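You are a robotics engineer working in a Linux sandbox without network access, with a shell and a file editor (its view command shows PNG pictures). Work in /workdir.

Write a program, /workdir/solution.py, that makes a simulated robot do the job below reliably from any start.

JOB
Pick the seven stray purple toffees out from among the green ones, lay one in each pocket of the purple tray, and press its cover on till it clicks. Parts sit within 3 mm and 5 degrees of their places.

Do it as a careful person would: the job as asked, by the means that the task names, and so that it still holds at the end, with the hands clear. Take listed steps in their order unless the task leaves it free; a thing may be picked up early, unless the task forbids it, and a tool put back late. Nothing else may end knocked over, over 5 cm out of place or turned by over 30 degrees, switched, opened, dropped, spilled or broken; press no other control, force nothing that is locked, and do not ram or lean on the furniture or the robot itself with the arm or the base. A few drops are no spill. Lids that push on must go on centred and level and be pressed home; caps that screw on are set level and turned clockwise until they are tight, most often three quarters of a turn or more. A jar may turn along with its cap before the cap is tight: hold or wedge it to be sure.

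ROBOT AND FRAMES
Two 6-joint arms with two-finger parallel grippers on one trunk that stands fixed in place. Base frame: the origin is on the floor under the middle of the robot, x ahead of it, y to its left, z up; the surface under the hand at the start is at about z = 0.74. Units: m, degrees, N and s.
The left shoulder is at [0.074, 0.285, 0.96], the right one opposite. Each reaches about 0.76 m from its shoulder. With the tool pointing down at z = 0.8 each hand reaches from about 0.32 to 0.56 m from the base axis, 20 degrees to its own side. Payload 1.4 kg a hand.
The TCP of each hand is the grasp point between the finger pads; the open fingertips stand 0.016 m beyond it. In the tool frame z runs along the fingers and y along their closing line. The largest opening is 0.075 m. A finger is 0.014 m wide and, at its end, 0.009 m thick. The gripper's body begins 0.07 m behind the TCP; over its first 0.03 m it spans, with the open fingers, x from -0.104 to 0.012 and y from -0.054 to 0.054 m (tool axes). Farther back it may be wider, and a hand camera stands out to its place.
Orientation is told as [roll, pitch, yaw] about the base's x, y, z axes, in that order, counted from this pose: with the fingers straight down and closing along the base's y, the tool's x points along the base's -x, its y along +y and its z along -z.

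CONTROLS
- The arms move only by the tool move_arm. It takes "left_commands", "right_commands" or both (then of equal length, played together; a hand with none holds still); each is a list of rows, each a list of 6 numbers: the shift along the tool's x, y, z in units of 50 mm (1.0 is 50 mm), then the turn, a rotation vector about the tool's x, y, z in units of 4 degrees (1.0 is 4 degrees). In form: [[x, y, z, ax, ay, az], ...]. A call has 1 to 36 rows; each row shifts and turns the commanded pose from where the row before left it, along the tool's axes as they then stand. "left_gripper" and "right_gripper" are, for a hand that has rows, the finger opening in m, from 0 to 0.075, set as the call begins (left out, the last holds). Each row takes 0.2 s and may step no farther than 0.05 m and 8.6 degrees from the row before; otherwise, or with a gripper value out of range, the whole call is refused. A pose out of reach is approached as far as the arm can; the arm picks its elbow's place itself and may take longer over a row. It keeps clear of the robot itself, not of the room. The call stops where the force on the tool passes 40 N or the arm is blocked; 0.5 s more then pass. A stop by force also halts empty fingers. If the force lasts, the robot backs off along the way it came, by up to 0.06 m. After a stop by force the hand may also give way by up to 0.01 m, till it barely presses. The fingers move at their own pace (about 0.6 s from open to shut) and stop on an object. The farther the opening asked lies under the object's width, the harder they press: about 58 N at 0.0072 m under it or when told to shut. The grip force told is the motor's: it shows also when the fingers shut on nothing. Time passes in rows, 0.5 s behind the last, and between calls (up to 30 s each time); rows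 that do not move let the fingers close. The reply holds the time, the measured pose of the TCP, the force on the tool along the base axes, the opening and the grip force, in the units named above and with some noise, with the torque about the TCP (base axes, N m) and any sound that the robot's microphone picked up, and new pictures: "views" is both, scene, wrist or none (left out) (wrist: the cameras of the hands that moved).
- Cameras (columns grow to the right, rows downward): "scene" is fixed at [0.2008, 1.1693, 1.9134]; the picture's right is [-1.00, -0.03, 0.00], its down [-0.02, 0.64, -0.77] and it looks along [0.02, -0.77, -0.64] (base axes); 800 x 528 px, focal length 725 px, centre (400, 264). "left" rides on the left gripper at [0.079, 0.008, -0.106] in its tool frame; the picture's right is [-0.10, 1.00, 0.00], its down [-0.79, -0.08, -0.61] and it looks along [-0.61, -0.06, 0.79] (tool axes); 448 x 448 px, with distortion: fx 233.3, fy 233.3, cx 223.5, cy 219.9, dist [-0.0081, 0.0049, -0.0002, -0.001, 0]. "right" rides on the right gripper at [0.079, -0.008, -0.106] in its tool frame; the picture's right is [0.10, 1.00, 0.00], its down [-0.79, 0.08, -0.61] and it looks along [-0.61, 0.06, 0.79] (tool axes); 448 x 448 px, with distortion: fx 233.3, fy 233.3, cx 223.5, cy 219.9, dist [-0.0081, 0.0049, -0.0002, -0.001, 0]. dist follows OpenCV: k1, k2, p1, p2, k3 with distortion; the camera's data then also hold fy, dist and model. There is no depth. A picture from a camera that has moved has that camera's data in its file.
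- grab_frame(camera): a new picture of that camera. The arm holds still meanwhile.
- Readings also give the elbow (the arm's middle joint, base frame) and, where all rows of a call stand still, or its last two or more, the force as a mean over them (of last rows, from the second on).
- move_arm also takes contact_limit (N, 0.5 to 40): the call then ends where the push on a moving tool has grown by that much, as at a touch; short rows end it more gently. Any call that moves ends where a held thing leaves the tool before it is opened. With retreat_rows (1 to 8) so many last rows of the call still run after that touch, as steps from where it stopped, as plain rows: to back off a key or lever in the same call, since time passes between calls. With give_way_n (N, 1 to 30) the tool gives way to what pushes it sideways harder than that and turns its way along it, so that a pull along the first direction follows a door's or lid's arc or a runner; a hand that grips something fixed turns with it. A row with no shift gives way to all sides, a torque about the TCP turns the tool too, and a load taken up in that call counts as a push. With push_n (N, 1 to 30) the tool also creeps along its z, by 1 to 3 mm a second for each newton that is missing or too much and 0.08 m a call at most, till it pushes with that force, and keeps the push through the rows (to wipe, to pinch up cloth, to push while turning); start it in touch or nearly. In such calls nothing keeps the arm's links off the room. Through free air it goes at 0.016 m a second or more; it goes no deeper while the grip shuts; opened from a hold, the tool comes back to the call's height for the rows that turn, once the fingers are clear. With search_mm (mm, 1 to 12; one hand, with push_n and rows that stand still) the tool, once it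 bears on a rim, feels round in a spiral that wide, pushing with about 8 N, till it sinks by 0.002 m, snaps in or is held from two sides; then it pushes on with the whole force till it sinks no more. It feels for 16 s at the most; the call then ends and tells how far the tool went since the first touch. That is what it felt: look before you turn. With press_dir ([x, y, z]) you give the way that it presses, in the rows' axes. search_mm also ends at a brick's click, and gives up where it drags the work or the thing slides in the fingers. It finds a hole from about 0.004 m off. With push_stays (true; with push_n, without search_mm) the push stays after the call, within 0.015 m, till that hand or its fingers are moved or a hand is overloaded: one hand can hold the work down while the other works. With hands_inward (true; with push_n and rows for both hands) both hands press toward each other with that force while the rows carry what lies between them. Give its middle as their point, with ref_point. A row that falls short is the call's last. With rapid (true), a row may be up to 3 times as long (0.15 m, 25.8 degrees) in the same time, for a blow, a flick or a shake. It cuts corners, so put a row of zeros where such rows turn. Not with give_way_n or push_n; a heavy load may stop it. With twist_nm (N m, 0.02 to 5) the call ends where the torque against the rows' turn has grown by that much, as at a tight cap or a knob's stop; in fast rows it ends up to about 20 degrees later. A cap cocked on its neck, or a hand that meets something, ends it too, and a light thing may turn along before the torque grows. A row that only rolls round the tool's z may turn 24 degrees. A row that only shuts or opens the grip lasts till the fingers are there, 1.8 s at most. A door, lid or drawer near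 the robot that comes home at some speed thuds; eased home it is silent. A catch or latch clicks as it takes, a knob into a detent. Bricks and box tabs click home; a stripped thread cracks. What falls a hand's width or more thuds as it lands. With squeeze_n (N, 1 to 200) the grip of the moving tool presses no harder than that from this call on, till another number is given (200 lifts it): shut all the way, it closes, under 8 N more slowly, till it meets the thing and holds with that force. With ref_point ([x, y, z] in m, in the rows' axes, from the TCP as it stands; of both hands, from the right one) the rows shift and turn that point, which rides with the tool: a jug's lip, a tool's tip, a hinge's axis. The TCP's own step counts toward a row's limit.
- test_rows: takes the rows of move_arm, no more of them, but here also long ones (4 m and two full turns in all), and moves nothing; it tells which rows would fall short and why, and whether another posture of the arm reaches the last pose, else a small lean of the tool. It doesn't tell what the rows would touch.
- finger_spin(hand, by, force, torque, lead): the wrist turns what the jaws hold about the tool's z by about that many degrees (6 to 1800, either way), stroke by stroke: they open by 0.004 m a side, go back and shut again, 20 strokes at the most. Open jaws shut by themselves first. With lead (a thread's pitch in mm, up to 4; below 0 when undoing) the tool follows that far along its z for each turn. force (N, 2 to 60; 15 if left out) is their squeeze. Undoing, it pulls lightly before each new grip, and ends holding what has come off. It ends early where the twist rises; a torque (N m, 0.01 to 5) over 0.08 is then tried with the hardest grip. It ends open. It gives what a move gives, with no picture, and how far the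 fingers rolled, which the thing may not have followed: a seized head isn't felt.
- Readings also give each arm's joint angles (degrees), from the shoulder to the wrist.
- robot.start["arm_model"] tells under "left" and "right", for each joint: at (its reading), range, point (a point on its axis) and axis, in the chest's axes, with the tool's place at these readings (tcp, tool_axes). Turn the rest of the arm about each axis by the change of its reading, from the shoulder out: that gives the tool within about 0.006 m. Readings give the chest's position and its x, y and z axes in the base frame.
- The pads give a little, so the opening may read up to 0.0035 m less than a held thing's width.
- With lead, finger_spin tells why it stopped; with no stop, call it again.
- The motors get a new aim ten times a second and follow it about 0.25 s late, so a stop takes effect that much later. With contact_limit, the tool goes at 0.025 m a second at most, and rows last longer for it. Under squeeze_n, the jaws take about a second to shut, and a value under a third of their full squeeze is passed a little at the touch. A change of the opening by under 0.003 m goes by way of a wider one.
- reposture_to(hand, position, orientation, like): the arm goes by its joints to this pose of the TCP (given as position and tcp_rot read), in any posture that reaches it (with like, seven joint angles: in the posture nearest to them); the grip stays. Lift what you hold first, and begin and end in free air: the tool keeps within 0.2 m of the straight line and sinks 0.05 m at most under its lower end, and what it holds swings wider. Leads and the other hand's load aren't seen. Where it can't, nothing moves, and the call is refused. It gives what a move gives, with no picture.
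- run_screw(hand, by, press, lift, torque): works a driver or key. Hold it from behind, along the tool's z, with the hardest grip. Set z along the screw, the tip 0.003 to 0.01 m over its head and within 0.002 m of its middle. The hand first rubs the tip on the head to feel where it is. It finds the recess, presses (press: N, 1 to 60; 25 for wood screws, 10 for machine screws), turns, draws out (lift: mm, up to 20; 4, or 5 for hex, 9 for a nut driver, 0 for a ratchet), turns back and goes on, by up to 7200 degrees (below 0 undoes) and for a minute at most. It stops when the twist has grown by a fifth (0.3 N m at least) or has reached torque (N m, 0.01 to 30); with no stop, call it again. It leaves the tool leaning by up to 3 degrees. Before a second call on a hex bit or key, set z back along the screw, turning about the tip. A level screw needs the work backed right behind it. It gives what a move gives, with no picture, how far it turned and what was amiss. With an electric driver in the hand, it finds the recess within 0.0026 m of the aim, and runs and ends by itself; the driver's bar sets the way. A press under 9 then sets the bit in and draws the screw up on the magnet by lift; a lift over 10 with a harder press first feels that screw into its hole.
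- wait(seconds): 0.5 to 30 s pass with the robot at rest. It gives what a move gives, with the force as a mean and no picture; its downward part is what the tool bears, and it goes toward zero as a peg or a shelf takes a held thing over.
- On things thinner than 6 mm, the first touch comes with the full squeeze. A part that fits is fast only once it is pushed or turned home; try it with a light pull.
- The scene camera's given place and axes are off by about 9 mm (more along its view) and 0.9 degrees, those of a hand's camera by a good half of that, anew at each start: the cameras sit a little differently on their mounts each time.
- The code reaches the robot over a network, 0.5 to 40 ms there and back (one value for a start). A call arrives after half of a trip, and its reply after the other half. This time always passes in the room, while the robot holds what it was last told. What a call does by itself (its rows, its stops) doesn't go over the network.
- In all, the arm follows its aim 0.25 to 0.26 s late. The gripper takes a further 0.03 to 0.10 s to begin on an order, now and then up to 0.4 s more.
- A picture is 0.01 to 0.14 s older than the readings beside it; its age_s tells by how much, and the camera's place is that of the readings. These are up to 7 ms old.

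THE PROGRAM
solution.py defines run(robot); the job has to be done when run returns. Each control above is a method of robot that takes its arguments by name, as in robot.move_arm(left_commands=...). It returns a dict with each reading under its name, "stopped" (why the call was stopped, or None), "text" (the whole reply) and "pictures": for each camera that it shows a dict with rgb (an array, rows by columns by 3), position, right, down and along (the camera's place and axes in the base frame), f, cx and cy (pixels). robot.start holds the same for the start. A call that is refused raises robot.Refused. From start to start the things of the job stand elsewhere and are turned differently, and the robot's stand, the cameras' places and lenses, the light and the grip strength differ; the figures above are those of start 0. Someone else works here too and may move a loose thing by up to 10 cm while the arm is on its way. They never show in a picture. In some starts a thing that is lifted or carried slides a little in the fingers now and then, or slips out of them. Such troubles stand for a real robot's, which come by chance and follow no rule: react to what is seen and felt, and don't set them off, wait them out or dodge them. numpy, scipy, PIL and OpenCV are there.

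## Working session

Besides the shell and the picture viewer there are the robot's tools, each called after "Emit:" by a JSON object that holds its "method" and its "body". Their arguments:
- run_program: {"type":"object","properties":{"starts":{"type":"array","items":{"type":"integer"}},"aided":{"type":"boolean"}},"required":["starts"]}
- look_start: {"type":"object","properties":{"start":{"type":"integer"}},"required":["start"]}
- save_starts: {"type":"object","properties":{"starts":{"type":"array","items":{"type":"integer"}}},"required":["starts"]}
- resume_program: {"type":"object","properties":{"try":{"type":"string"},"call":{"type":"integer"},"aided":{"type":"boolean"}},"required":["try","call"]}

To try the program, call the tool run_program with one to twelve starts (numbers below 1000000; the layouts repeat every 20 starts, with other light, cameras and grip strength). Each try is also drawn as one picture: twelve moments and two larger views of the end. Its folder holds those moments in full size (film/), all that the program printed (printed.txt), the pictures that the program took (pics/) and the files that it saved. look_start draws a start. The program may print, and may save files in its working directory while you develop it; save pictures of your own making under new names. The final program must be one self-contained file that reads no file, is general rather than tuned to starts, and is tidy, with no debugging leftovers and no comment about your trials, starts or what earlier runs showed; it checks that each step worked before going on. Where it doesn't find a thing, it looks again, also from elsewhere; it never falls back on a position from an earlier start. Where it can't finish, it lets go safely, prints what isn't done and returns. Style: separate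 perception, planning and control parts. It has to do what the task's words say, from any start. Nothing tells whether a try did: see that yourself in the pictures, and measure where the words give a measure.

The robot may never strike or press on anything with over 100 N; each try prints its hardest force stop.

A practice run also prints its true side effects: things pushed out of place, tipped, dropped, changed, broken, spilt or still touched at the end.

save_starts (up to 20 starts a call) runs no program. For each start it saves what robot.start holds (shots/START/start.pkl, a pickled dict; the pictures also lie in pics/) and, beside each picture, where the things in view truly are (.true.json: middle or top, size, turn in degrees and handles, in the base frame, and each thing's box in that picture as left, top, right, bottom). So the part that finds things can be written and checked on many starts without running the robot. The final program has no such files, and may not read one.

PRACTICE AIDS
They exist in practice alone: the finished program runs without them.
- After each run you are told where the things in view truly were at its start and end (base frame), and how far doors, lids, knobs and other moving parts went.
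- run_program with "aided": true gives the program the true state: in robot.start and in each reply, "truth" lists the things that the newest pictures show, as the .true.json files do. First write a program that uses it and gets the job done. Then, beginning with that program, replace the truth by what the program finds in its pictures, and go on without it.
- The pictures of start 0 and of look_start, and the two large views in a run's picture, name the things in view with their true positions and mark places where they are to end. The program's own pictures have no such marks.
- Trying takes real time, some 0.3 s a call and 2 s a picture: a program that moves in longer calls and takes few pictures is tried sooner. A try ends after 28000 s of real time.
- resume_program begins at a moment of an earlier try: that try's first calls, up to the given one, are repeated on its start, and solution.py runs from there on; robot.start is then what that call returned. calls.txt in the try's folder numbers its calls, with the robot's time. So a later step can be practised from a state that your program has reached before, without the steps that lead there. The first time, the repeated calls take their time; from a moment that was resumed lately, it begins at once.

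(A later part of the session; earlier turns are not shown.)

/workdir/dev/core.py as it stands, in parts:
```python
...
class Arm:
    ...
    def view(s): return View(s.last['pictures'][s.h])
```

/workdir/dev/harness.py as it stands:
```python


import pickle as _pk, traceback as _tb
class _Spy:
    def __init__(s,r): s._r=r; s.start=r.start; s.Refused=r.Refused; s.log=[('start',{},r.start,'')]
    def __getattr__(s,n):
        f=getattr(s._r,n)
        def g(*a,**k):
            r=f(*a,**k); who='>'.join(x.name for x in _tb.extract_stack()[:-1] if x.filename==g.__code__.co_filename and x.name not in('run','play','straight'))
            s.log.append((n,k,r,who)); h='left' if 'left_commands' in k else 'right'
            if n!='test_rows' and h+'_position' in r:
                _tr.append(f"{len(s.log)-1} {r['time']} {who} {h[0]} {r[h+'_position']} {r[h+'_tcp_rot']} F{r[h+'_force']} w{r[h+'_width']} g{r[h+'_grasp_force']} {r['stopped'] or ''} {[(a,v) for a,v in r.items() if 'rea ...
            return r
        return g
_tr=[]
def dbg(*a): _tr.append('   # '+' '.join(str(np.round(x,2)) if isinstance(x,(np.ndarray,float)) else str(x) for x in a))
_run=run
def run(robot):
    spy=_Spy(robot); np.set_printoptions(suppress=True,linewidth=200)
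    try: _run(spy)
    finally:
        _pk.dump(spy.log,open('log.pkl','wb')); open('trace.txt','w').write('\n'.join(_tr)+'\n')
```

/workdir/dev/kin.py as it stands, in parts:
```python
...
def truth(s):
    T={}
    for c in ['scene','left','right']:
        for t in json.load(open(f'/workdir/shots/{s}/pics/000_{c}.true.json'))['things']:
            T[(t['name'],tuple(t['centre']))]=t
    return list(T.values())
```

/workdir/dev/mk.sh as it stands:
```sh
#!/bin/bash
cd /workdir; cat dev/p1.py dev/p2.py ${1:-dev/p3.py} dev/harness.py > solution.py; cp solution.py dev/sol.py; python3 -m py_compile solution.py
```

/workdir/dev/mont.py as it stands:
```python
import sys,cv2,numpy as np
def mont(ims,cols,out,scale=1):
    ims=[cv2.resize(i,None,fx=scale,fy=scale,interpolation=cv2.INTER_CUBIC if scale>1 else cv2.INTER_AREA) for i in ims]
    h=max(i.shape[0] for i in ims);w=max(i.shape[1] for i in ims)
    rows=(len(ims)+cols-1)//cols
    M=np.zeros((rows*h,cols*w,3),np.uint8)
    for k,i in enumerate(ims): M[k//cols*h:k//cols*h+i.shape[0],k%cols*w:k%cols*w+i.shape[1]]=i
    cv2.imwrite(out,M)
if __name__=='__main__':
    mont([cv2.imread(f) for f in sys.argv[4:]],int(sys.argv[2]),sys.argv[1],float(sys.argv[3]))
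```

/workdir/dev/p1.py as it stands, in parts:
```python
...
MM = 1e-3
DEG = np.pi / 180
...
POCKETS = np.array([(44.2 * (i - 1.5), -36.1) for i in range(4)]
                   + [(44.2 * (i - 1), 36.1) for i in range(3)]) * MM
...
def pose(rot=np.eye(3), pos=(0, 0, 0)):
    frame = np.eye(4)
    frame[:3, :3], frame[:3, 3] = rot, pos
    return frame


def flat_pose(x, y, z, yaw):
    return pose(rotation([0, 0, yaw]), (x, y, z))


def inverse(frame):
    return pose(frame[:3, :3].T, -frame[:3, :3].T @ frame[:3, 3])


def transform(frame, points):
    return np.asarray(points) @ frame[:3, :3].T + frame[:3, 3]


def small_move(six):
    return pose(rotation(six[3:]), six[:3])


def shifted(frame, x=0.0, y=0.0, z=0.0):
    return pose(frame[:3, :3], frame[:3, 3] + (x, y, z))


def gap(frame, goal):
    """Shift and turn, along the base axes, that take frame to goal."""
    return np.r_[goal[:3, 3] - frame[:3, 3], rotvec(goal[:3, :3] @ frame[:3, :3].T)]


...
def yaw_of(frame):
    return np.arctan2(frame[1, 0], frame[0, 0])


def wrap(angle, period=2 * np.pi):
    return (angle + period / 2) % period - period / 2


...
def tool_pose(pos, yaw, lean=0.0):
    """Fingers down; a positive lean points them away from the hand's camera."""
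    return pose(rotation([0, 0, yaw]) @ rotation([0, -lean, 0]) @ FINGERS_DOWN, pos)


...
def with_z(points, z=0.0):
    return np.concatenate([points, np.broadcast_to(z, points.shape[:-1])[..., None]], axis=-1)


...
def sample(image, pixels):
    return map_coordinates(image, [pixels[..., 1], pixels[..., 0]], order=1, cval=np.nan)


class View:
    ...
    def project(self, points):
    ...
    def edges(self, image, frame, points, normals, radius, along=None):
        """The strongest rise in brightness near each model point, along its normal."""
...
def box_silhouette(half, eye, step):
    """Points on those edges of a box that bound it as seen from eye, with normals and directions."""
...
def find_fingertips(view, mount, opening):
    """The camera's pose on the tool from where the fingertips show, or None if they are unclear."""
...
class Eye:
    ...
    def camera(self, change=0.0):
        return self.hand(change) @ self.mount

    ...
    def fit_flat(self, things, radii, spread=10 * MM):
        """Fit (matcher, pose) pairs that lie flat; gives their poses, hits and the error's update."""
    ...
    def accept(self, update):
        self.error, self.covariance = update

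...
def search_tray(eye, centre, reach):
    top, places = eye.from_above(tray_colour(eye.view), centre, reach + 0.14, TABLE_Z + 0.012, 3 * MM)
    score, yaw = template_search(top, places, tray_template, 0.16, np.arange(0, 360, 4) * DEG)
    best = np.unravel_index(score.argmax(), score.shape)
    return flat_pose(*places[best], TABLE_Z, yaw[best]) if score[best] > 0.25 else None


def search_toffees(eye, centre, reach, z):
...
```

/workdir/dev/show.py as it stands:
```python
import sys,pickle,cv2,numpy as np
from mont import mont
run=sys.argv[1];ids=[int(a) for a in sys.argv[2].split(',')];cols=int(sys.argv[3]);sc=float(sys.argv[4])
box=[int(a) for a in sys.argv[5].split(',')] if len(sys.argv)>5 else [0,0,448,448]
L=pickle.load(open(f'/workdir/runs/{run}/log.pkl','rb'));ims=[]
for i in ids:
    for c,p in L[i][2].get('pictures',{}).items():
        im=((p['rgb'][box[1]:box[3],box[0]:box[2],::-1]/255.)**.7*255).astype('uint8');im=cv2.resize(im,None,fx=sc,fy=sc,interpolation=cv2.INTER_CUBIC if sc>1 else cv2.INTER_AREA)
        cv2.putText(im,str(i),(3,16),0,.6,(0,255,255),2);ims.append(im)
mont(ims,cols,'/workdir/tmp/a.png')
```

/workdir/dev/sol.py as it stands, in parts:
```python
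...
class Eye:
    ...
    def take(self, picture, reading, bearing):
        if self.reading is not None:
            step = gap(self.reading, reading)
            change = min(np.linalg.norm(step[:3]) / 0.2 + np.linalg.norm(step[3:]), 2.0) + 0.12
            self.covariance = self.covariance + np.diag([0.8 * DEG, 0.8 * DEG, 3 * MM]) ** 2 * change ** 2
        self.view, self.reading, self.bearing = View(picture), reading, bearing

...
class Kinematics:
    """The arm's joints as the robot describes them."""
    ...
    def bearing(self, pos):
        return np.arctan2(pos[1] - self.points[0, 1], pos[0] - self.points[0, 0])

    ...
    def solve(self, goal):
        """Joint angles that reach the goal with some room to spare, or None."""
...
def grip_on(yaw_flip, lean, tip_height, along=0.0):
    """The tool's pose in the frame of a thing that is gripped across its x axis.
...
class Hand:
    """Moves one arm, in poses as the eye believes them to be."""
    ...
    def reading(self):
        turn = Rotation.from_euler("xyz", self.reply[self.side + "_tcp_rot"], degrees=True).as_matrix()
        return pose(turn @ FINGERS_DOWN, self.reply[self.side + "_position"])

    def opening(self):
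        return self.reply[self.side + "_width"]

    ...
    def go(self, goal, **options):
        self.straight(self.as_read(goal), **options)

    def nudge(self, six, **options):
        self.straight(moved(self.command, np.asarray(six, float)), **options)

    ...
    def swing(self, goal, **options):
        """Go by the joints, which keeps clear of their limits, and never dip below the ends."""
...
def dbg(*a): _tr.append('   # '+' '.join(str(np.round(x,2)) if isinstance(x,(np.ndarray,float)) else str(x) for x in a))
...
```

View /workdir/tmp/a.png

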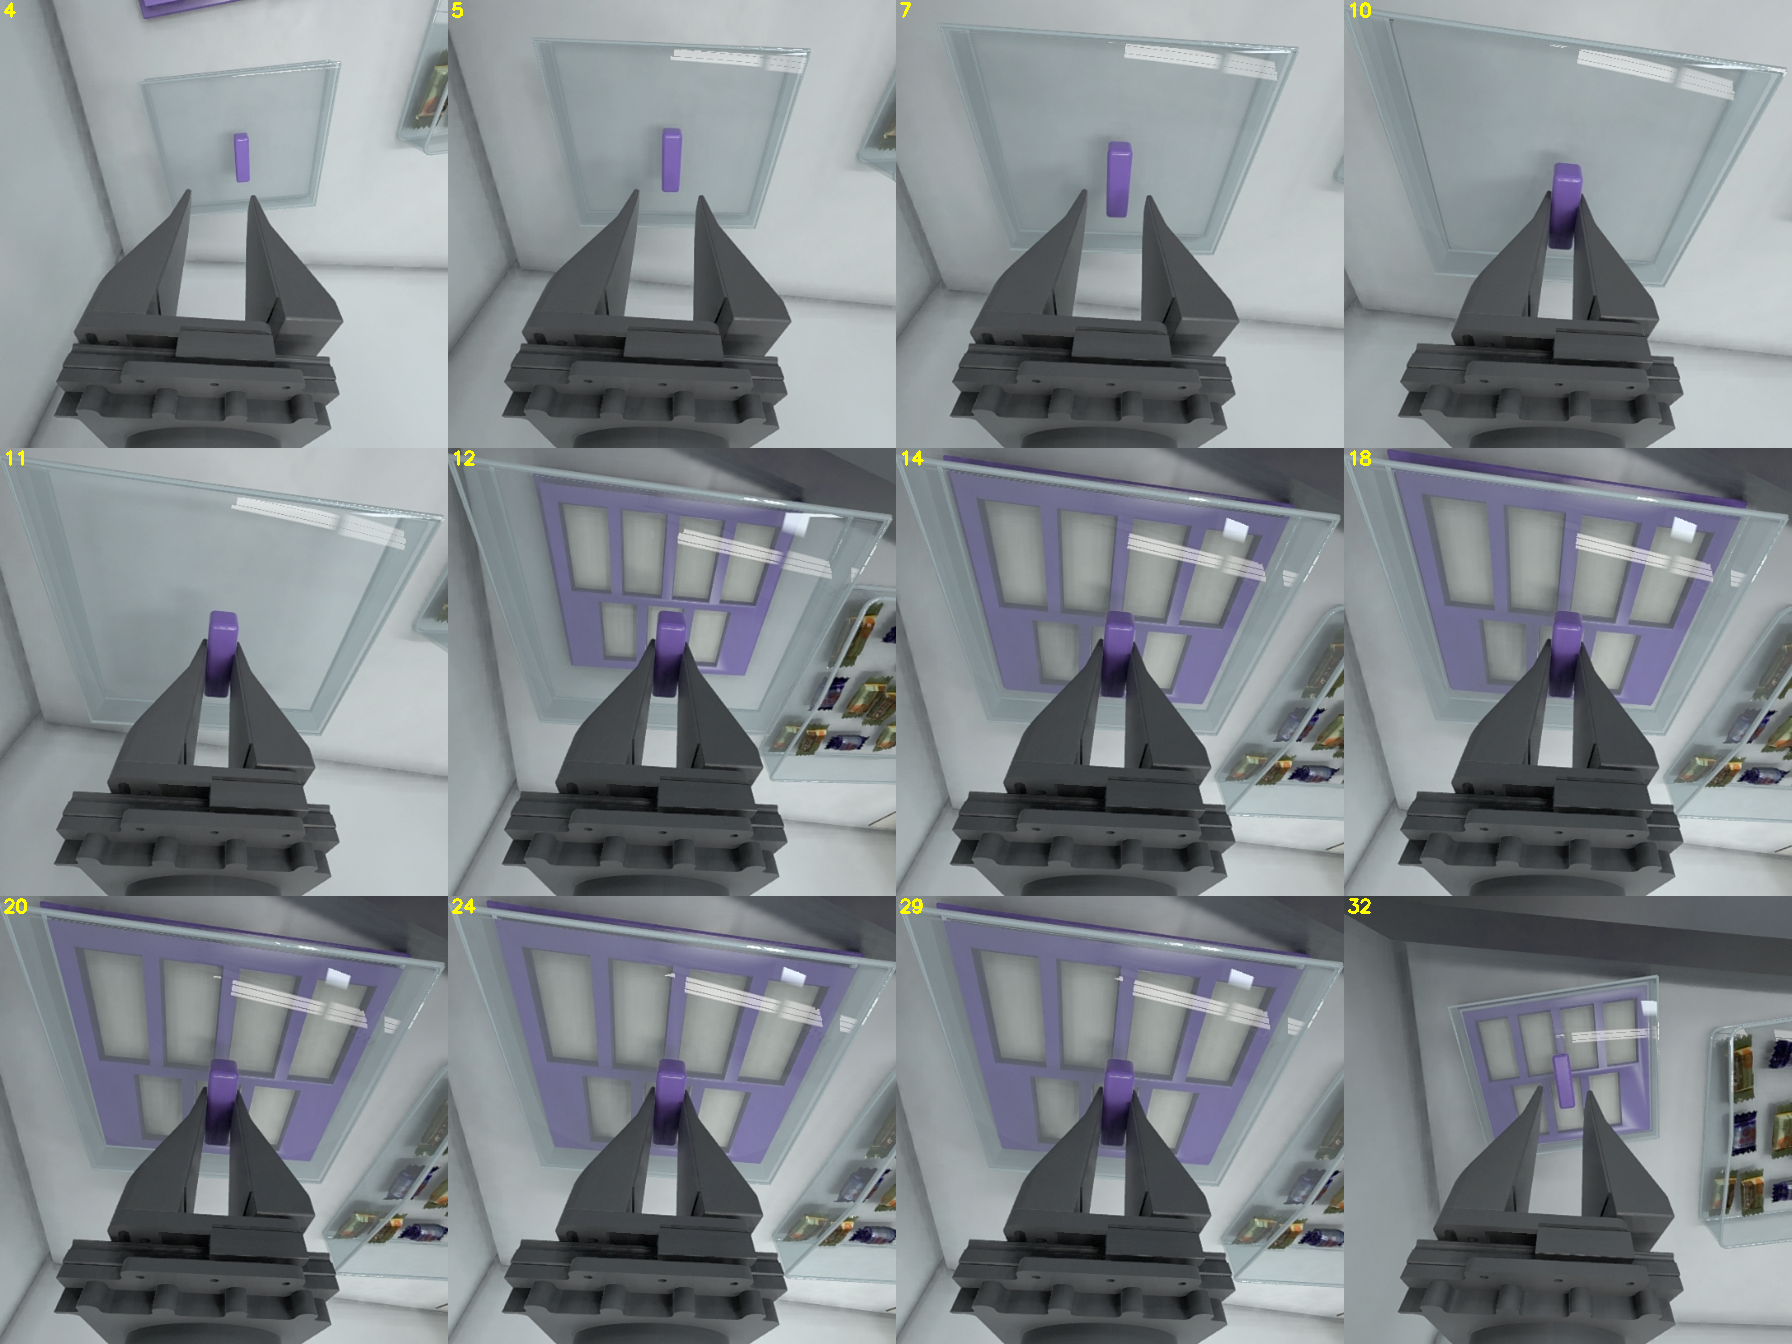

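```bash
cd /workdir
cat > dev/off.py <<'E'
import sys,pickle; sys.path.insert(0,'/workdir/dev')
from sol import *
from mont import mont
np.set_printoptions(suppress=True,linewidth=200,precision=2)
def load(run): return pickle.load(open(f'/workdir/runs/{run}/log.pkl','rb'))
class FakeRobot:
    def __init__(s,L): s.start=L[0][2]
def hand_at(L,i,side='right',h=None):
    h=h or Hand(FakeRobot(L),side); h.reply=L[i][2]; r=h.reading()
    h.eye.take(h.reply['pictures'][side],r,h.arm.bearing(r[:3,3])); return h
E
cd dev; python3 show.py 009_start0 5,9 2 2.2 0,0,448,300
```

```text
(no output)
```

View /workdir/tmp/a.png

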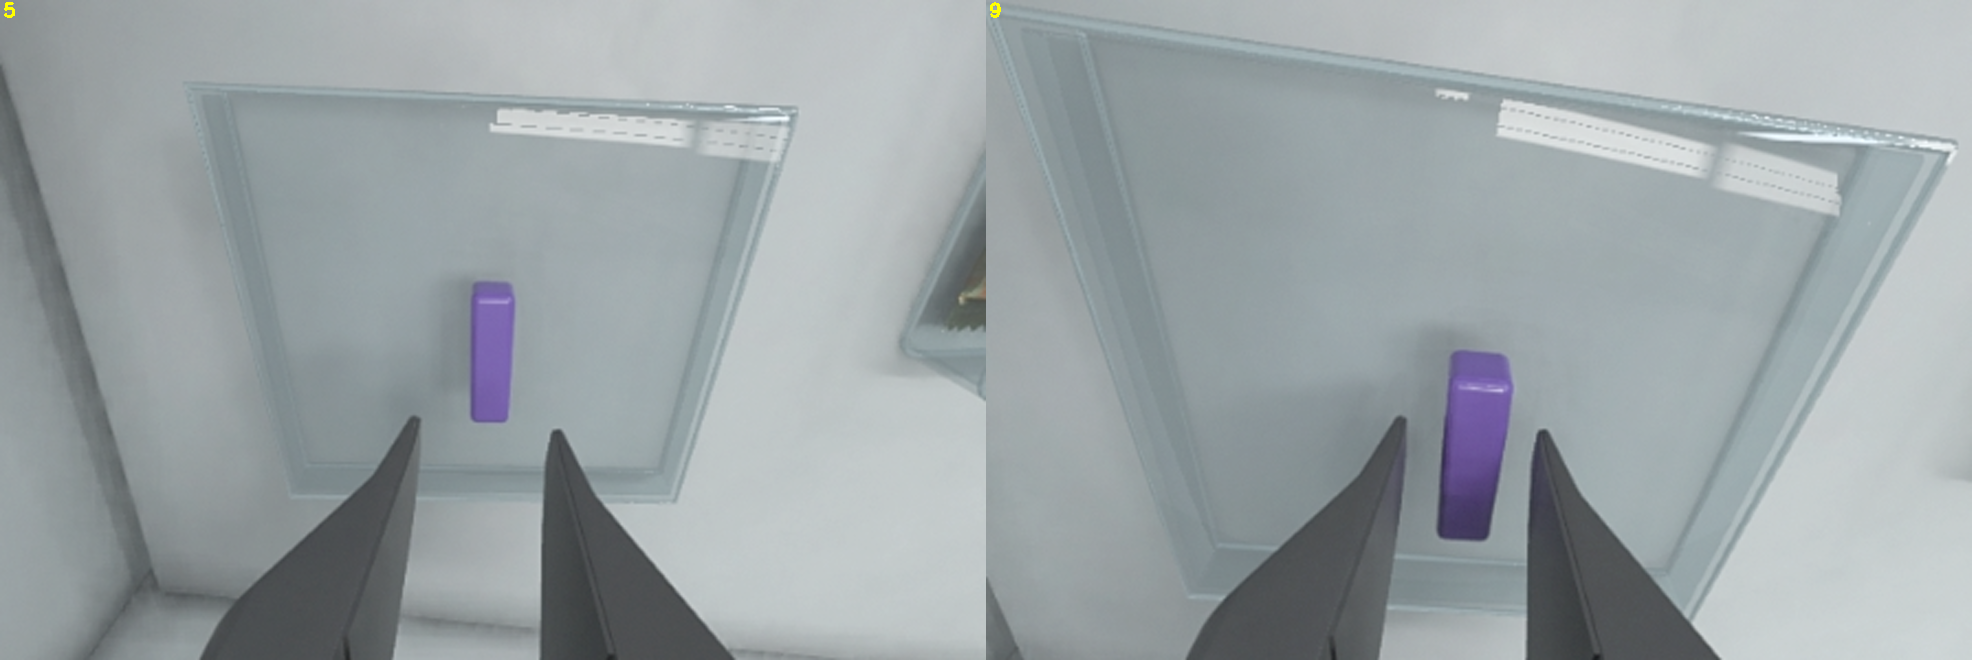

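```bash
cd /workdir/dev; cat > an9.py <<'E'
from off import *
from scipy.optimize import least_squares
L=load('009_start0')
h=hand_at(L,2);e=h.eye;mount=find_fingertips(e.view,inverse(e.reading)@e.view.pose,h.opening())
ids=[4,5,6,7,8,9]
views=[];fr=[]
for i in ids:
    hand_at(L,i,h=h);e.mount=mount;e.error=np.array([-3.2*DEG,-2.9*DEG,-5*MM]);views.append(e.view);fr.append(inverse(e.camera())@flat_pose(.484,-.2745,.74,100.5*DEG))
def geo(g): return [(np.array([g[0],g[1],(50-g[2])/2])*MM,np.array([0,0,(50+g[2])/2])*MM),(np.array([98,82,g[3]/2])*MM,np.array([0,0,g[3]/2])*MM)]
g=np.array([8,25,30,30.]);X=np.zeros((len(ids),6))
for rad in (8,6,4,3,2.5,2.5):
    M=[]
    for v,f,x in zip(views,fr,X):
        F=f@small_move(x);m=[]
        for k,(half,c) in enumerate(geo(g)):
            p,o,a=box_silhouette(half,inverse(F)[:3,3]-c,[2,5][k]*MM)
            px,n,r=v.edges(v.green if k==0 else v.rgb[...,0],F,p+c,o,rad,a)
            good=(r>[.08,.03][k])&(sample(v.green,px-2.5*n)>[0,.4][k])
            m.append((p[good]/half,px[good],n[good],good.mean()))
        M.append(m)
    def res(z):
        out=[]
        for v,f,x,m in zip(views,fr,z[4:].reshape(-1,6),M):
            for (half,c),(u,px,n,_) in zip(geo(z[:4]),m): out.append(((v.project(transform(f@small_move(x),u*half+c))-px)*n).sum(1))
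        return np.concatenate(out)
    s=least_squares(res,np.r_[g,X.ravel()],loss='cauchy',f_scale=rad/6,x_scale=np.r_[[1]*4,[1e-3]*3*0+[1e-3,1e-3,1e-3,.01,.01,.01]*len(ids)])
    g=s.x[:4];X=s.x[4:].reshape(-1,6);print(g,np.median(np.abs(s.fun)),[(round(m[0][3],2),round(m[1][3],2)) for m in M])
print(X/([MM]*3+[DEG]*3))
ims=[]
for i,v,f,x,m in list(zip(ids,views,fr,X,M))[1::4]:
    im=cv2.resize((np.clip(v.rgb[:300,:,::-1]/1.3,0,1)*255).astype('uint8'),None,fx=2,fy=2,interpolation=cv2.INTER_CUBIC)
    for (half,c),(u,px,n,_) in zip(geo(g),m):
        for a,b in zip(v.project(transform(f@small_move(x),u*half+c)),px):
            cv2.circle(im,tuple(int(t*2+1) for t in a),1,(0,0,255),-1);cv2.circle(im,tuple(int(t*2+1) for t in b),1,(0,255,0),-1)
    ims.append(im)
mont(ims,2,'/workdir/tmp/a.png')
E
python3 an9.py
```

```text
[ 7.63 24.33 28.46 28.66] 0.2546036895388852 [(np.float64(1.0), np.float64(0.91)), (np.float64(0.98), np.float64(0.89)), (np.float64(0.98), np.float64(0.83)), (np.float64(0.98), np.float64(0.81)), (np.float64(0.97), np.float64(0.72)), (np.float64(0.97), np.float64(0.72))]
[ 7.61 24.36 28.57 28.69] 0.21696827640173877 [(np.float64(1.0), np.float64(0.92)), (np.float64(1.0), np.float64(0.91)), (np.float64(1.0), np.float64(0.88)), (np.float64(1.0), np.float64(0.88)), (np.float64(1.0), np.float64(0.78)), (np.float64(1.0), np.float64(0.76))]
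[ 7.62 24.32 28.45 28.77] 0.17637436625417902 [(np.float64(1.0), np.float64(0.92)), (np.float64(1.0), np.float64(0.88)), (np.float64(1.0), np.float64(0.83)), (np.float64(1.0), np.float64(0.8)), (np.float64(1.0), np.float64(0.77)), (np.float64(1.0), np.float64(0.78))]
[ 7.62 24.35 28.58 28.86] 0.15944164879015832 [(np.float64(1.0), np.float64(0.93)), (np.float64(1.0), np.float64(0.83)), (np.float64(1.0), np.float64(0.84)), (np.float64(1.0), np.float64(0.85)), (np.float64(1.0), np.float64(0.81)), (np.float64(1.0), np.float64(0.81))]
[ 7.62 24.31 28.45 28.85] 0.1529223955482539 [(np.float64(1.0), np.float64(0.92)), (np.float64(1.0), np.float64(0.86)), (np.float64(1.0), np.float64(0.87)), (np.float64(1.0), np.float64(0.86)), (np.float64(1.0), np.float64(0.81)), (np.float64(1.0), np.float64(0.81))]
[ 7.62 24.34 28.56 28.89] 0.15207462678181008 [(np.float64(1.0), np.float64(0.92)), (np.float64(1.0), np.float64(0.86)), (np.float64(1.0), np.float64(0.87)), (np.float64(1.0), np.float64(0.86)), (np.float64(1.0), np.float64(0.81)), (np.float64(1.0), np.float64(0.81))]
[[-0.59 -1.96 -6.41 -0.88 -0.43  0.26]
 [-0.25 -2.62 -2.5  -0.96  1.13  0.6 ]
 [-0.28 -0.05 -2.86 -0.36  0.97  0.68]
 [ 1.24 -1.07 -2.72 -0.62  0.9   0.5 ]
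 [ 0.93 -0.56 -2.99 -0.43  1.05  0.89]
 [ 1.22 -1.02 -2.08 -0.65  1.05  0.56]]
```

View /workdir/tmp/a.png

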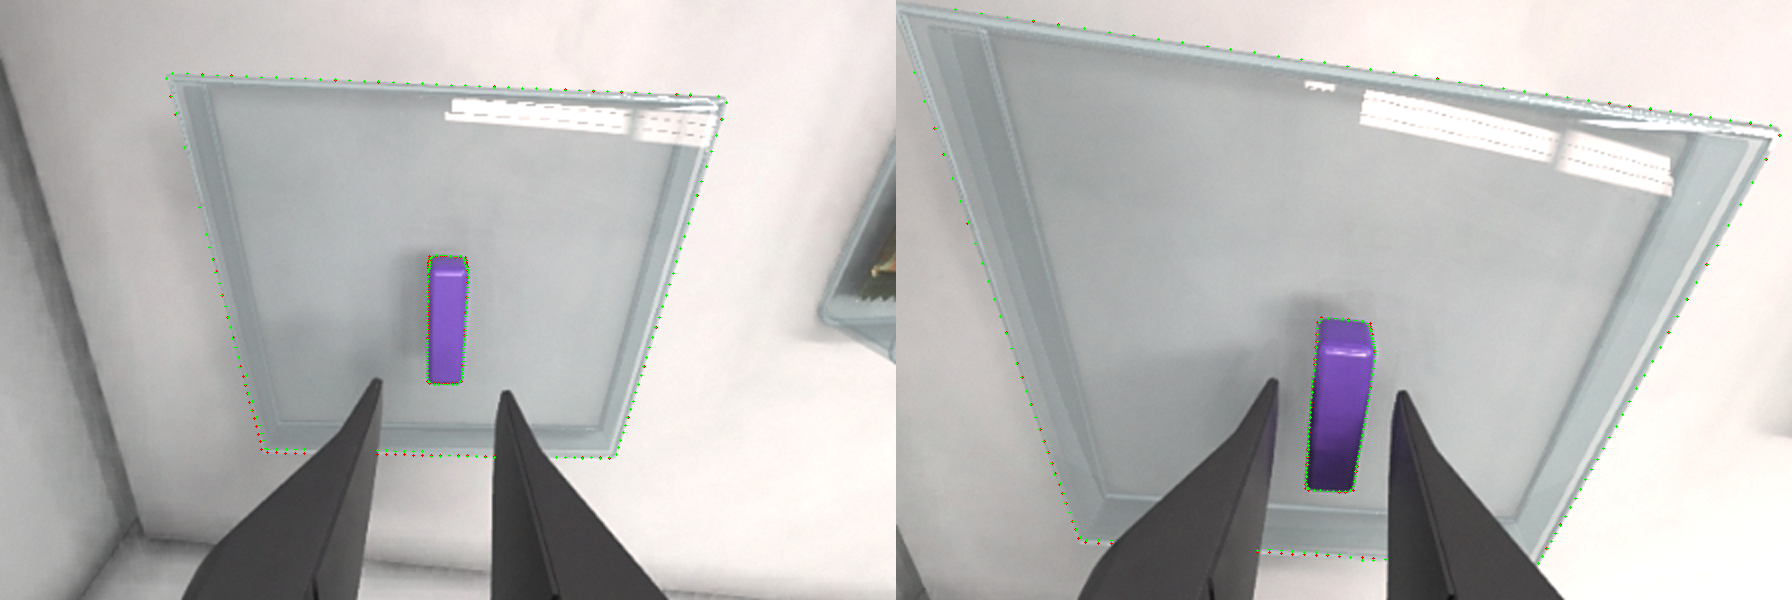

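```bash
cd /workdir
cat > dev/e9.py <<'E'

def mm(six): return np.r_[six[:3]/MM,six[3:]/DEG]
def run(robot):
    L,R=Hand(robot,'left'),Hand(robot,'right')
    L.swing(tool_pose((.28,.4,.98),0),look=False)
    R.swing(tool_pose((.45,-.2,.93),0,20*DEG))
    e=R.eye; e.mount=find_fingertips(e.view,inverse(e.reading)@e.view.pose,R.opening()); dbg('mount',e.mount[:3,3]/MM)
    R.swing(tool_pose((.28,-.29,.92),0,-20*DEG))
    tray=search_tray(e,(.28,-.3),.2)
    (tray,),h,u=e.fit_flat([(match_tray,tray)],(10,6,4,3,2.5)); e.accept(u); dbg('tray',tray[:3,3]/MM,yaw_of(tray)/DEG,h[0].mean(),e.error/[DEG,DEG,MM])
    for k,(near,slide) in enumerate([((.19,.13),(.023,.025)),((.19,-.02),(.025,0))]):
        R.swing(tool_pose((.28,.03,.93),50*DEG,-5*DEG),opening=.02)
        T=search_toffees(e,np.array([.3,0]),.25,.752)
        T,h,u=e.fit_flat([(match_toffee,t) for t in T],(6,4,3,2.5)); e.accept(u)
        for t,x in zip(T,h): dbg('toffee',t[:3,3]/MM,yaw_of(t)/DEG,x.mean())
        t=min(T,key=lambda t:np.hypot(*(t[:2,3]-near)))
        def fit():
            nonlocal t
            e.covariance=np.diag([.02*DEG,.02*DEG,5*MM])**2
            (t,),h,u=e.fit_flat([(match_toffee,t)],(8,5,3,2.5)); e.accept(u); dbg('t',t[:3,3]/MM,yaw_of(t)/DEG,h[0].mean(),e.error/[DEG,DEG,MM])
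        def goal(up): return tool_pose(t[:3,3]+(0,0,.008+.017+up),wrap(yaw_of(t),np.pi),-10*DEG)
        R.swing(goal(.07));fit()
        R.go(goal(.015));fit()
        R.nudge(gap(R.pose(),goal(.01)));fit();dbg(mm(gap(R.pose(),goal(0))))
        R.nudge(gap(R.pose(),goal(-.005)),step=.005);fit();dbg(mm(gap(R.pose(),goal(0))))
        for i in range(4):
            R.nudge([slide[0]/3,slide[1]/3,0,0,0,0],step=.004);fit();dbg(mm(gap(R.pose(),goal(0))))
        R.nudge([0,0,.07,0,0,0],step=.02);fit()
E
dev/mk.sh dev/e9.py
```

```text
(no output)
```

Emit:
{"method": "run_program", "body": {"starts": [13]}}

```text
start 13: the program ran to its end; ended at 36 s after 23 calls; force stops 0; side effects: none; picture: runs/010_start13/film.png
truly, at the start (base frame, m): tasting tray middle [0.246, -0.289, 0.747], turned -77.0 degrees; purple toffee middle [0.188, 0.124, 0.752], turned 177.0 degrees; purple toffee middle [0.195, -0.023, 0.752], turned 173.0 degrees; purple toffee middle [0.278, 0.172, 0.752], turned -6.0 degrees; purple toffee middle [0.272, 0.072, 0.752], turned 139.0 degrees; purple toffee middle [0.287, -0.065, 0.752], turned -78.0 degrees; purple toffee middle [0.349, 0.133, 0.752], turned 14.0 degrees; purple toffee middle [0.374, 0.021, 0.752], turned -172.0 degrees; tray cover middle [0.506, -0.282, 0.765], turned -42.0 degrees; green toffee middle [0.286, -0.012, 0.752], turned -82.0 degrees; green toffee middle [0.295, 0.025, 0.752], turned 98.0 degrees; low sweet bin middle [0.282, 0.052, 0.765], turned -85.0 degrees; green toffee middle [0.211, 0.025, 0.752], turned -101.0 degrees; green toffee middle [0.208, -0.085, 0.752], turned 104.0 degrees; green toffee middle [0.376, -0.036, 0.752], turned 103.0 degrees; green toffee middle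 [0.193, 0.073, 0.752], turned 82.0 degrees
truly, at the end (base frame, m): tasting tray middle [0.246, -0.289, 0.747], turned -77.0 degrees; purple toffee middle [0.204, 0.143, 0.752], turned -175.0 degrees; purple toffee middle [0.223, -0.022, 0.752], turned 171.0 degrees; purple toffee middle [0.278, 0.172, 0.752], turned -6.0 degrees; purple toffee middle [0.272, 0.072, 0.752], turned 139.0 degrees; purple toffee middle [0.287, -0.065, 0.752], turned -78.0 degrees; purple toffee middle [0.349, 0.133, 0.752], turned 14.0 degrees; purple toffee middle [0.374, 0.021, 0.752], turned -172.0 degrees; tray cover middle [0.506, -0.282, 0.765], turned -42.0 degrees; green toffee middle [0.212, 0.025, 0.752], turned -100.0 degrees; green toffee middle [0.286, -0.012, 0.752], turned -82.0 degrees; green toffee middle [0.209, -0.085, 0.752], turned 104.0 degrees; green toffee middle [0.295, 0.025, 0.752], turned 98.0 degrees; green toffee middle [0.193, 0.073, 0.752], turned 82.0 degrees; low sweet bin middle [0.282, 0.052, 0.765], turned -85.0 degrees; green toffee middle [0.263, 0.123, 0.752], turned -91.0 degrees
```

```bash
cd /workdir; cut -c1-190 runs/010_start13/trace.txt; cd dev; python3 show.py 010_start13 4,5,7,8,10,12,13,14,15,18,22,23 4 1
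```

```text
1 3.6 swing l [0.2801, 0.4013, 0.9797] [0.5, 0.4, 0.1] F[4.5, 0.2, 0.6] w0.0749 g0.0  
2 5.2 swing r [0.4485, -0.2015, 0.9309] [0.3, -20.1, 0.1] F[-5.3, -1.7, -1.3] w0.0752 g0.0  
   # mount [  85.09   -7.13 -111.83]
3 7.1 swing r [0.2819, -0.2905, 0.9192] [-0.3, 19.6, -0.2] F[4.3, 0.5, -0.1] w0.0752 g0.1  
   # tray [ 243.73 -291.29  740.  ] -77.13 0.84 [-1.4  -1.86 -5.36]
4 10.6 swing r [0.2796, 0.018, 0.9344] [1.4, 6.8, 48.2] F[-4.3, -7.4, -3.4] w0.0197 g0.0  [('right hand out of reach, approached as far as the arm can', 'row 10 (row 10: joint 4 at its end (
   # toffee [289.51 -70.82 752.  ] 102.44 1.0
   # toffee [272.05  67.51 752.  ] 139.61 0.97
   # toffee [377.16  17.88 752.  ] 8.47 1.0
   # toffee [277.71 168.98 752.  ] 174.46 0.97
   # toffee [186.77 119.12 752.  ] 177.71 1.0
   # toffee [196.19 -29.17 752.  ] 173.52 0.92
5 13.4 swing r [0.1871, 0.1164, 0.8518] [-1.7, 11.9, -2.4] F[-1.2, -4.7, -0.6] w0.0197 g0.1  
   # t [188.4  122.71 752.  ] 177.15 0.11 [-1.42 -1.57 -4.61]
6 14.4 go r [0.1886, 0.1217, 0.7979] [-1.2, 11.6, -2.6] F[-0.6, -0.5, 1.3] w0.0197 g0.1  
   # t [188.4  122.71 752.  ] 177.15 0.0 [-1.42 -1.57 -4.61]
7 15.2 nudge r [0.1881, 0.1221, 0.7923] [-1.3, 12.0, -2.9] F[0.5, -0.1, 0.4] w0.0197 g0.1  
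   # t [188.4  122.71 752.  ] 177.15 0.0 [-1.42 -1.57 -4.61]
   # [  0.3    0.61 -10.69   0.09  -0.25  -0.2 ]
8 16.7 nudge r [0.1888, 0.1238, 0.7831] [-1.0, 11.8, -3.2] F[-0.3, -1.9, 3.5] w0.0198 g0.0  
   # t [188.4  122.71 752.  ] 177.15 0.0 [-1.42 -1.57 -4.61]
   # [-0.4  -1.09 -1.49 -0.21 -0.04  0.16]
9 17.9 nudge r [0.193, 0.1301, 0.7834] [-1.5, 12.1, -3.3] F[-1.4, -4.3, 3.4] w0.0198 g0.1  
   # t [188.4  122.71 752.  ] 177.15 0.0 [-1.42 -1.57 -4.61]
   # [-4.6  -7.39 -1.79  0.27 -0.36  0.16]
10 19.1 nudge r [0.2001, 0.1386, 0.7835] [-1.5, 12.3, -3.2] F[-3.0, -4.1, 3.2] w0.0198 g0.0  
   # t [188.4  122.71 752.  ] 177.15 0.0 [-1.42 -1.57 -4.61]
   # [-11.7  -15.89  -1.89   0.28  -0.55   0.06]
11 20.3 nudge r [0.2052, 0.1446, 0.7838] [-2.1, 12.8, -3.3] F[-2.9, -5.0, 2.5] w0.0198 g0.0  
   # t [188.4  122.71 752.  ] 177.15 0.0 [-1.42 -1.57 -4.61]
   # [-16.8  -21.89  -2.19   0.85  -1.07   0.04]
12 21.5 nudge r [0.2103, 0.1508, 0.7832] [-2.8, 13.3, -3.5] F[-5.0, -9.2, 1.7] w0.02 g0.8  
   # t [188.4  122.71 752.  ] 177.15 0.0 [-1.42 -1.57 -4.61]
   # [-21.9  -28.09  -1.59   1.51  -1.6    0.09]
13 22.9 nudge r [0.2154, 0.1573, 0.8378] [-1.5, 12.7, -3.3] F[-2.0, -4.8, 0.9] w0.0199 g0.0  
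   # t [188.52 126.29 752.  ] 177.96 0.06 [-1.42 -1.57 -4.61]
14 24.2 swing r [0.2357, 0.1172, 0.866] [0.2, 10.8, 13.1] F[1.8, 5.3, 0.4] w0.0199 g0.0  [('right hand out of reach, approached as far as the arm can', 'row 3 (row 3: joint 4 at its end (1 i
   # toffee [205.96 138.51 752.  ] 4.98 0.97
   # toffee [274.57  67.01 752.  ] 139.01 0.97
   # toffee [379.01  16.6  752.  ] 7.69 0.94
   # toffee [290.62 -71.87 752.  ] 102.37 0.69
   # toffee [197.62 -28.54 752.  ] 173.09 0.83
   # toffee [280.9  168.26 752.  ] 174.16 0.86
15 26.9 swing r [0.1998, -0.03, 0.8572] [-0.4, 11.7, -6.3] F[4.0, 3.7, -0.8] w0.0199 g0.1  
   # t [195.76 -24.97 752.  ] 172.86 0.58 [-1.81 -0.95 -5.85]
16 27.9 go r [0.1987, -0.0269, 0.8027] [0.0, 11.5, -6.7] F[-0.3, -0.1, 1.8] w0.0199 g0.1  
   # t [193.8  -24.45 752.  ] 172.61 0.08 [-1.81 -0.95 -5.64]
17 28.7 nudge r [0.1932, -0.0253, 0.7921] [-0.6, 11.9, -7.5] F[-2.2, -3.0, 1.8] w0.0199 g0.0  
   # t [193.8  -24.45 752.  ] 172.61 0.0 [-1.81 -0.95 -5.64]
   # [ 0.6   0.85 -9.46  0.27  0.08  0.  ]
18 29.9 nudge r [0.1936, -0.0222, 0.7806] [0.1, 12.2, -7.5] F[4.1, 2.2, 1.6] w0.0197 g0.1  
   # t [193.8  -24.45 752.  ] 172.61 0.0 [-1.81 -0.95 -5.64]
   # [ 0.2  -2.25  2.04 -0.46 -0.12  0.12]
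19 31.1 nudge r [0.1981, -0.0232, 0.7806] [-0.2, 12.5, -7.6] F[-1.4, -0.1, 1.0] w0.0197 g0.1  
   # t [193.8  -24.45 752.  ] 172.61 0.0 [-1.81 -0.95 -5.64]
   # [-4.3  -1.25  2.04 -0.18 -0.46  0.17]
20 32.4 nudge r [0.2063, -0.0226, 0.7806] [-0.1, 12.6, -7.6] F[-1.6, -0.5, 2.3] w0.0197 g0.1  
   # t [193.8  -24.45 752.  ] 172.61 0.0 [-1.81 -0.95 -5.64]
   # [-12.5   -1.85   2.04  -0.24  -0.54   0.19]
21 33.6 nudge r [0.2145, -0.0221, 0.7806] [-0.1, 12.8, -7.7] F[-1.1, -1.7, 0.2] w0.0197 g0.1  
   # t [192.43 -21.86 752.  ] 173.98 0.14 [-1.81 -0.95 -6.95]
   # [-22.07   0.24   3.35  -0.22  -0.75   1.65]
22 34.8 nudge r [0.2228, -0.0223, 0.7804] [0.0, 12.8, -7.7] F[-2.0, -1.9, 2.0] w0.0197 g0.0  
   # t [196.6  -21.13 752.  ] 171.73 0.11 [-1.81 -0.95 -6.16]
   # [-26.2    1.17   2.76  -0.28  -0.73  -0.58]
23 36.2 nudge r [0.224, -0.0232, 0.844] [-0.1, 12.8, -7.7] F[1.5, 1.0, -1.6] w0.0197 g0.0  
   # t [201.84 -23.65 752.  ] 171.79 0.17 [-1.81 -0.95 -7.69]
```

View /workdir/tmp/a.png

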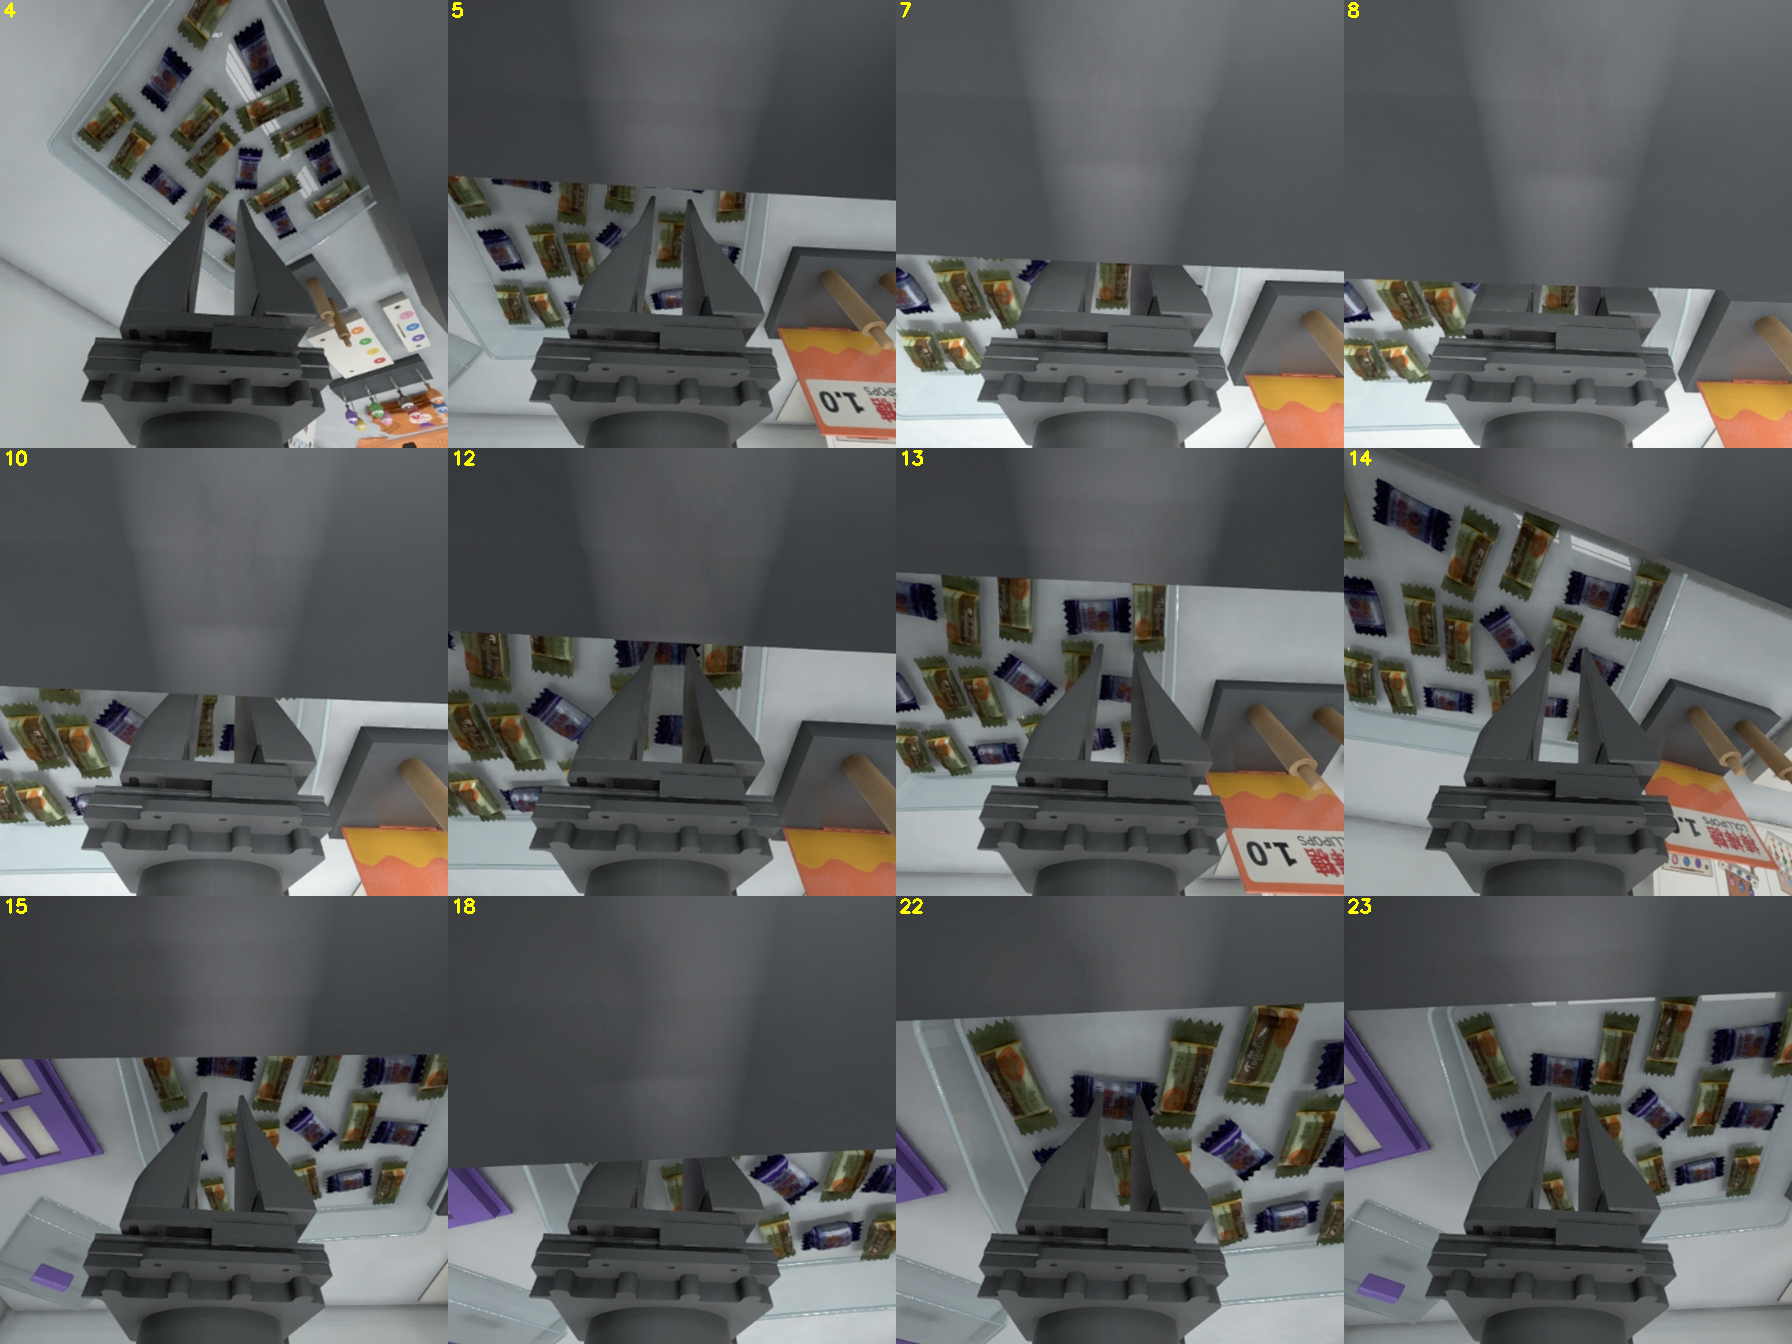

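```bash
cd /workdir
cd dev; cat > an10.py <<'E'
from off import *
from kin import truth
for s in range(20):
    st=pickle.load(open(f'/workdir/shots/{s}/start.pkl','rb'));R,Lf=Kinematics(st,'right'),Kinematics(st,'left')
    T=truth(s);tr=[t for t in T if t['name']=='tasting tray'][0];F=flat_pose(*tr['centre'][:2],.74,tr['yaw']*DEG)
    px=np.sort(transform(F,with_z(POCKETS))[:,0])
    out=[]
    for t in sorted([t for t in T if t['name']=='purple toffee'],key=lambda t:np.hypot(t['centre'][0]-.06,t['centre'][1]+.3)):
        P=flat_pose(*t['centre'],t['yaw']*DEG)
        def ok(K,leans):
            for l in leans:
                for f in (0,1):
                    G=P@grip_on(f,l*DEG,-2*MM)
                    if K.solve(G) is not None and K.solve(shifted(G,z=.065)) is not None: return l
        a=ok(R,(-15,-10,-5,0,5));out.append(str(a) if a is not None and a<-5 else f"{a}/L{ok(Lf,(-10,0,10))}")
    print(s,st['chest position'],(px[[0,1,3,4]]*1000).round(),out)
E
python3 an10.py
```

```text
0 [0.0001, 0.0, 0.9599] [217. 226. 244. 292.] ['-15', '-15', '-5/L-10', '-5/L-10', '-15', 'None/L-10', 'None/L-10']
1 [0.0001, 0.0, 0.96] [215. 216. 219. 288.] ['-15', '-15', '-5/L-10', '0/L-10', '5/L-10', 'None/L-10', 'None/L-10']
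2 [0.0001, 0.0, 0.9602] [231. 232. 233. 303.] ['-15', '-15', '0/L-10', '0/L-10', '0/L0', 'None/L-10', 'None/L-10']
3 [-0.0001, -0.0002, 0.96] [203. 204. 207. 276.] ['-15', '-15', '-15', '-10', '-15', '5/L-10', '-15']
4 [0.0, 0.0001, 0.96] [198. 203. 214. 272.] ['-15', '-15', '-5/L-10', '0/L-10', '-5/L-10', 'None/L-10', 'None/L-10']
5 [0.0002, -0.0002, 0.9599] [194. 202. 219. 269.] ['-15', '-15', '0/L-10', '0/L-10', '0/L-10', 'None/L-10', 'None/L-10']
6 [0.0, -0.0001, 0.9598] [197. 201. 209. 271.] ['-15', '-15', 'None/L-10', 'None/L-10', 'None/L-10', 'None/L-10', 'None/L-10']
7 [0.0002, -0.0, 0.9599] [273. 293. 332. 348.] ['-15', '-15', '-15', '-15', '-15', '-15', '-15']
8 [0.0001, 0.0, 0.9603] [203. 211. 226. 278.] ['-15', '-15', '0/L-10', '0/L-10', '-15', 'None/L-10', 'None/L-10']
9 [0.0, 0.0, 0.9599] [197. 200. 207. 271.] ['-15', '-15', '5/L-10', '5/L-10', 'None/L0', 'None/L-10', 'None/L-10']
10 [0.0002, -0.0, 0.96] [189. 192. 199. 263.] ['-15', '-15', '-5/L-10', '-5/L-10', '-15', 'None/L-10', 'None/L-10']
11 [0.0, 0.0001, 0.9599] [241. 241. 241. 313.] ['-15', '-15', '-15', '-15', '-5/L-10', '-15', '-15']
12 [0.0001, -0.0001, 0.9599] [239. 244. 255. 313.] ['-15', '-15', '0/L-10', '-5/L-10', '5/L-10', 'None/L-10', 'None/L-10']
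13 [0.0001, 0.0, 0.9601] [196. 206. 226. 271.] ['-15', '-15', '-10', '-5/L-10', '-10', 'None/L-10', 'None/L-10']
14 [0.0002, 0.0, 0.96] [219. 227. 244. 294.] ['-15', '-15', '-10', '-5/L-10', '-10', 'None/L-10', 'None/L-10']
15 [-0.0, 0.0, 0.9599] [249. 250. 253. 322.] ['-15', '-15', '0/L-10', '0/L-10', '-15', 'None/L-10', 'None/L-10']
16 [-0.0001, -0.0, 0.96] [202. 203. 206. 275.] ['-15', '-15', '-10', '-10', '-15', 'None/L-10', 'None/L-10']
17 [0.0002, 0.0001, 0.9601] [199. 200. 201. 271.] ['-15', '-15', '-10', '-5/L-10', '-10', 'None/L-10', 'None/L-10']
18 [0.0002, 0.0001, 0.9598] [217. 222. 233. 291.] ['-15', '-15', '5/L-10', 'None/L-10', 'None/L0', 'None/L-10', 'None/L-10']
19 [0.0, -0.0001, 0.96] [205. 216. 237. 280.] ['-15', '-10', '5/L-10', '5/L-10', '-15', 'None/L-10', 'None/L-10']
```

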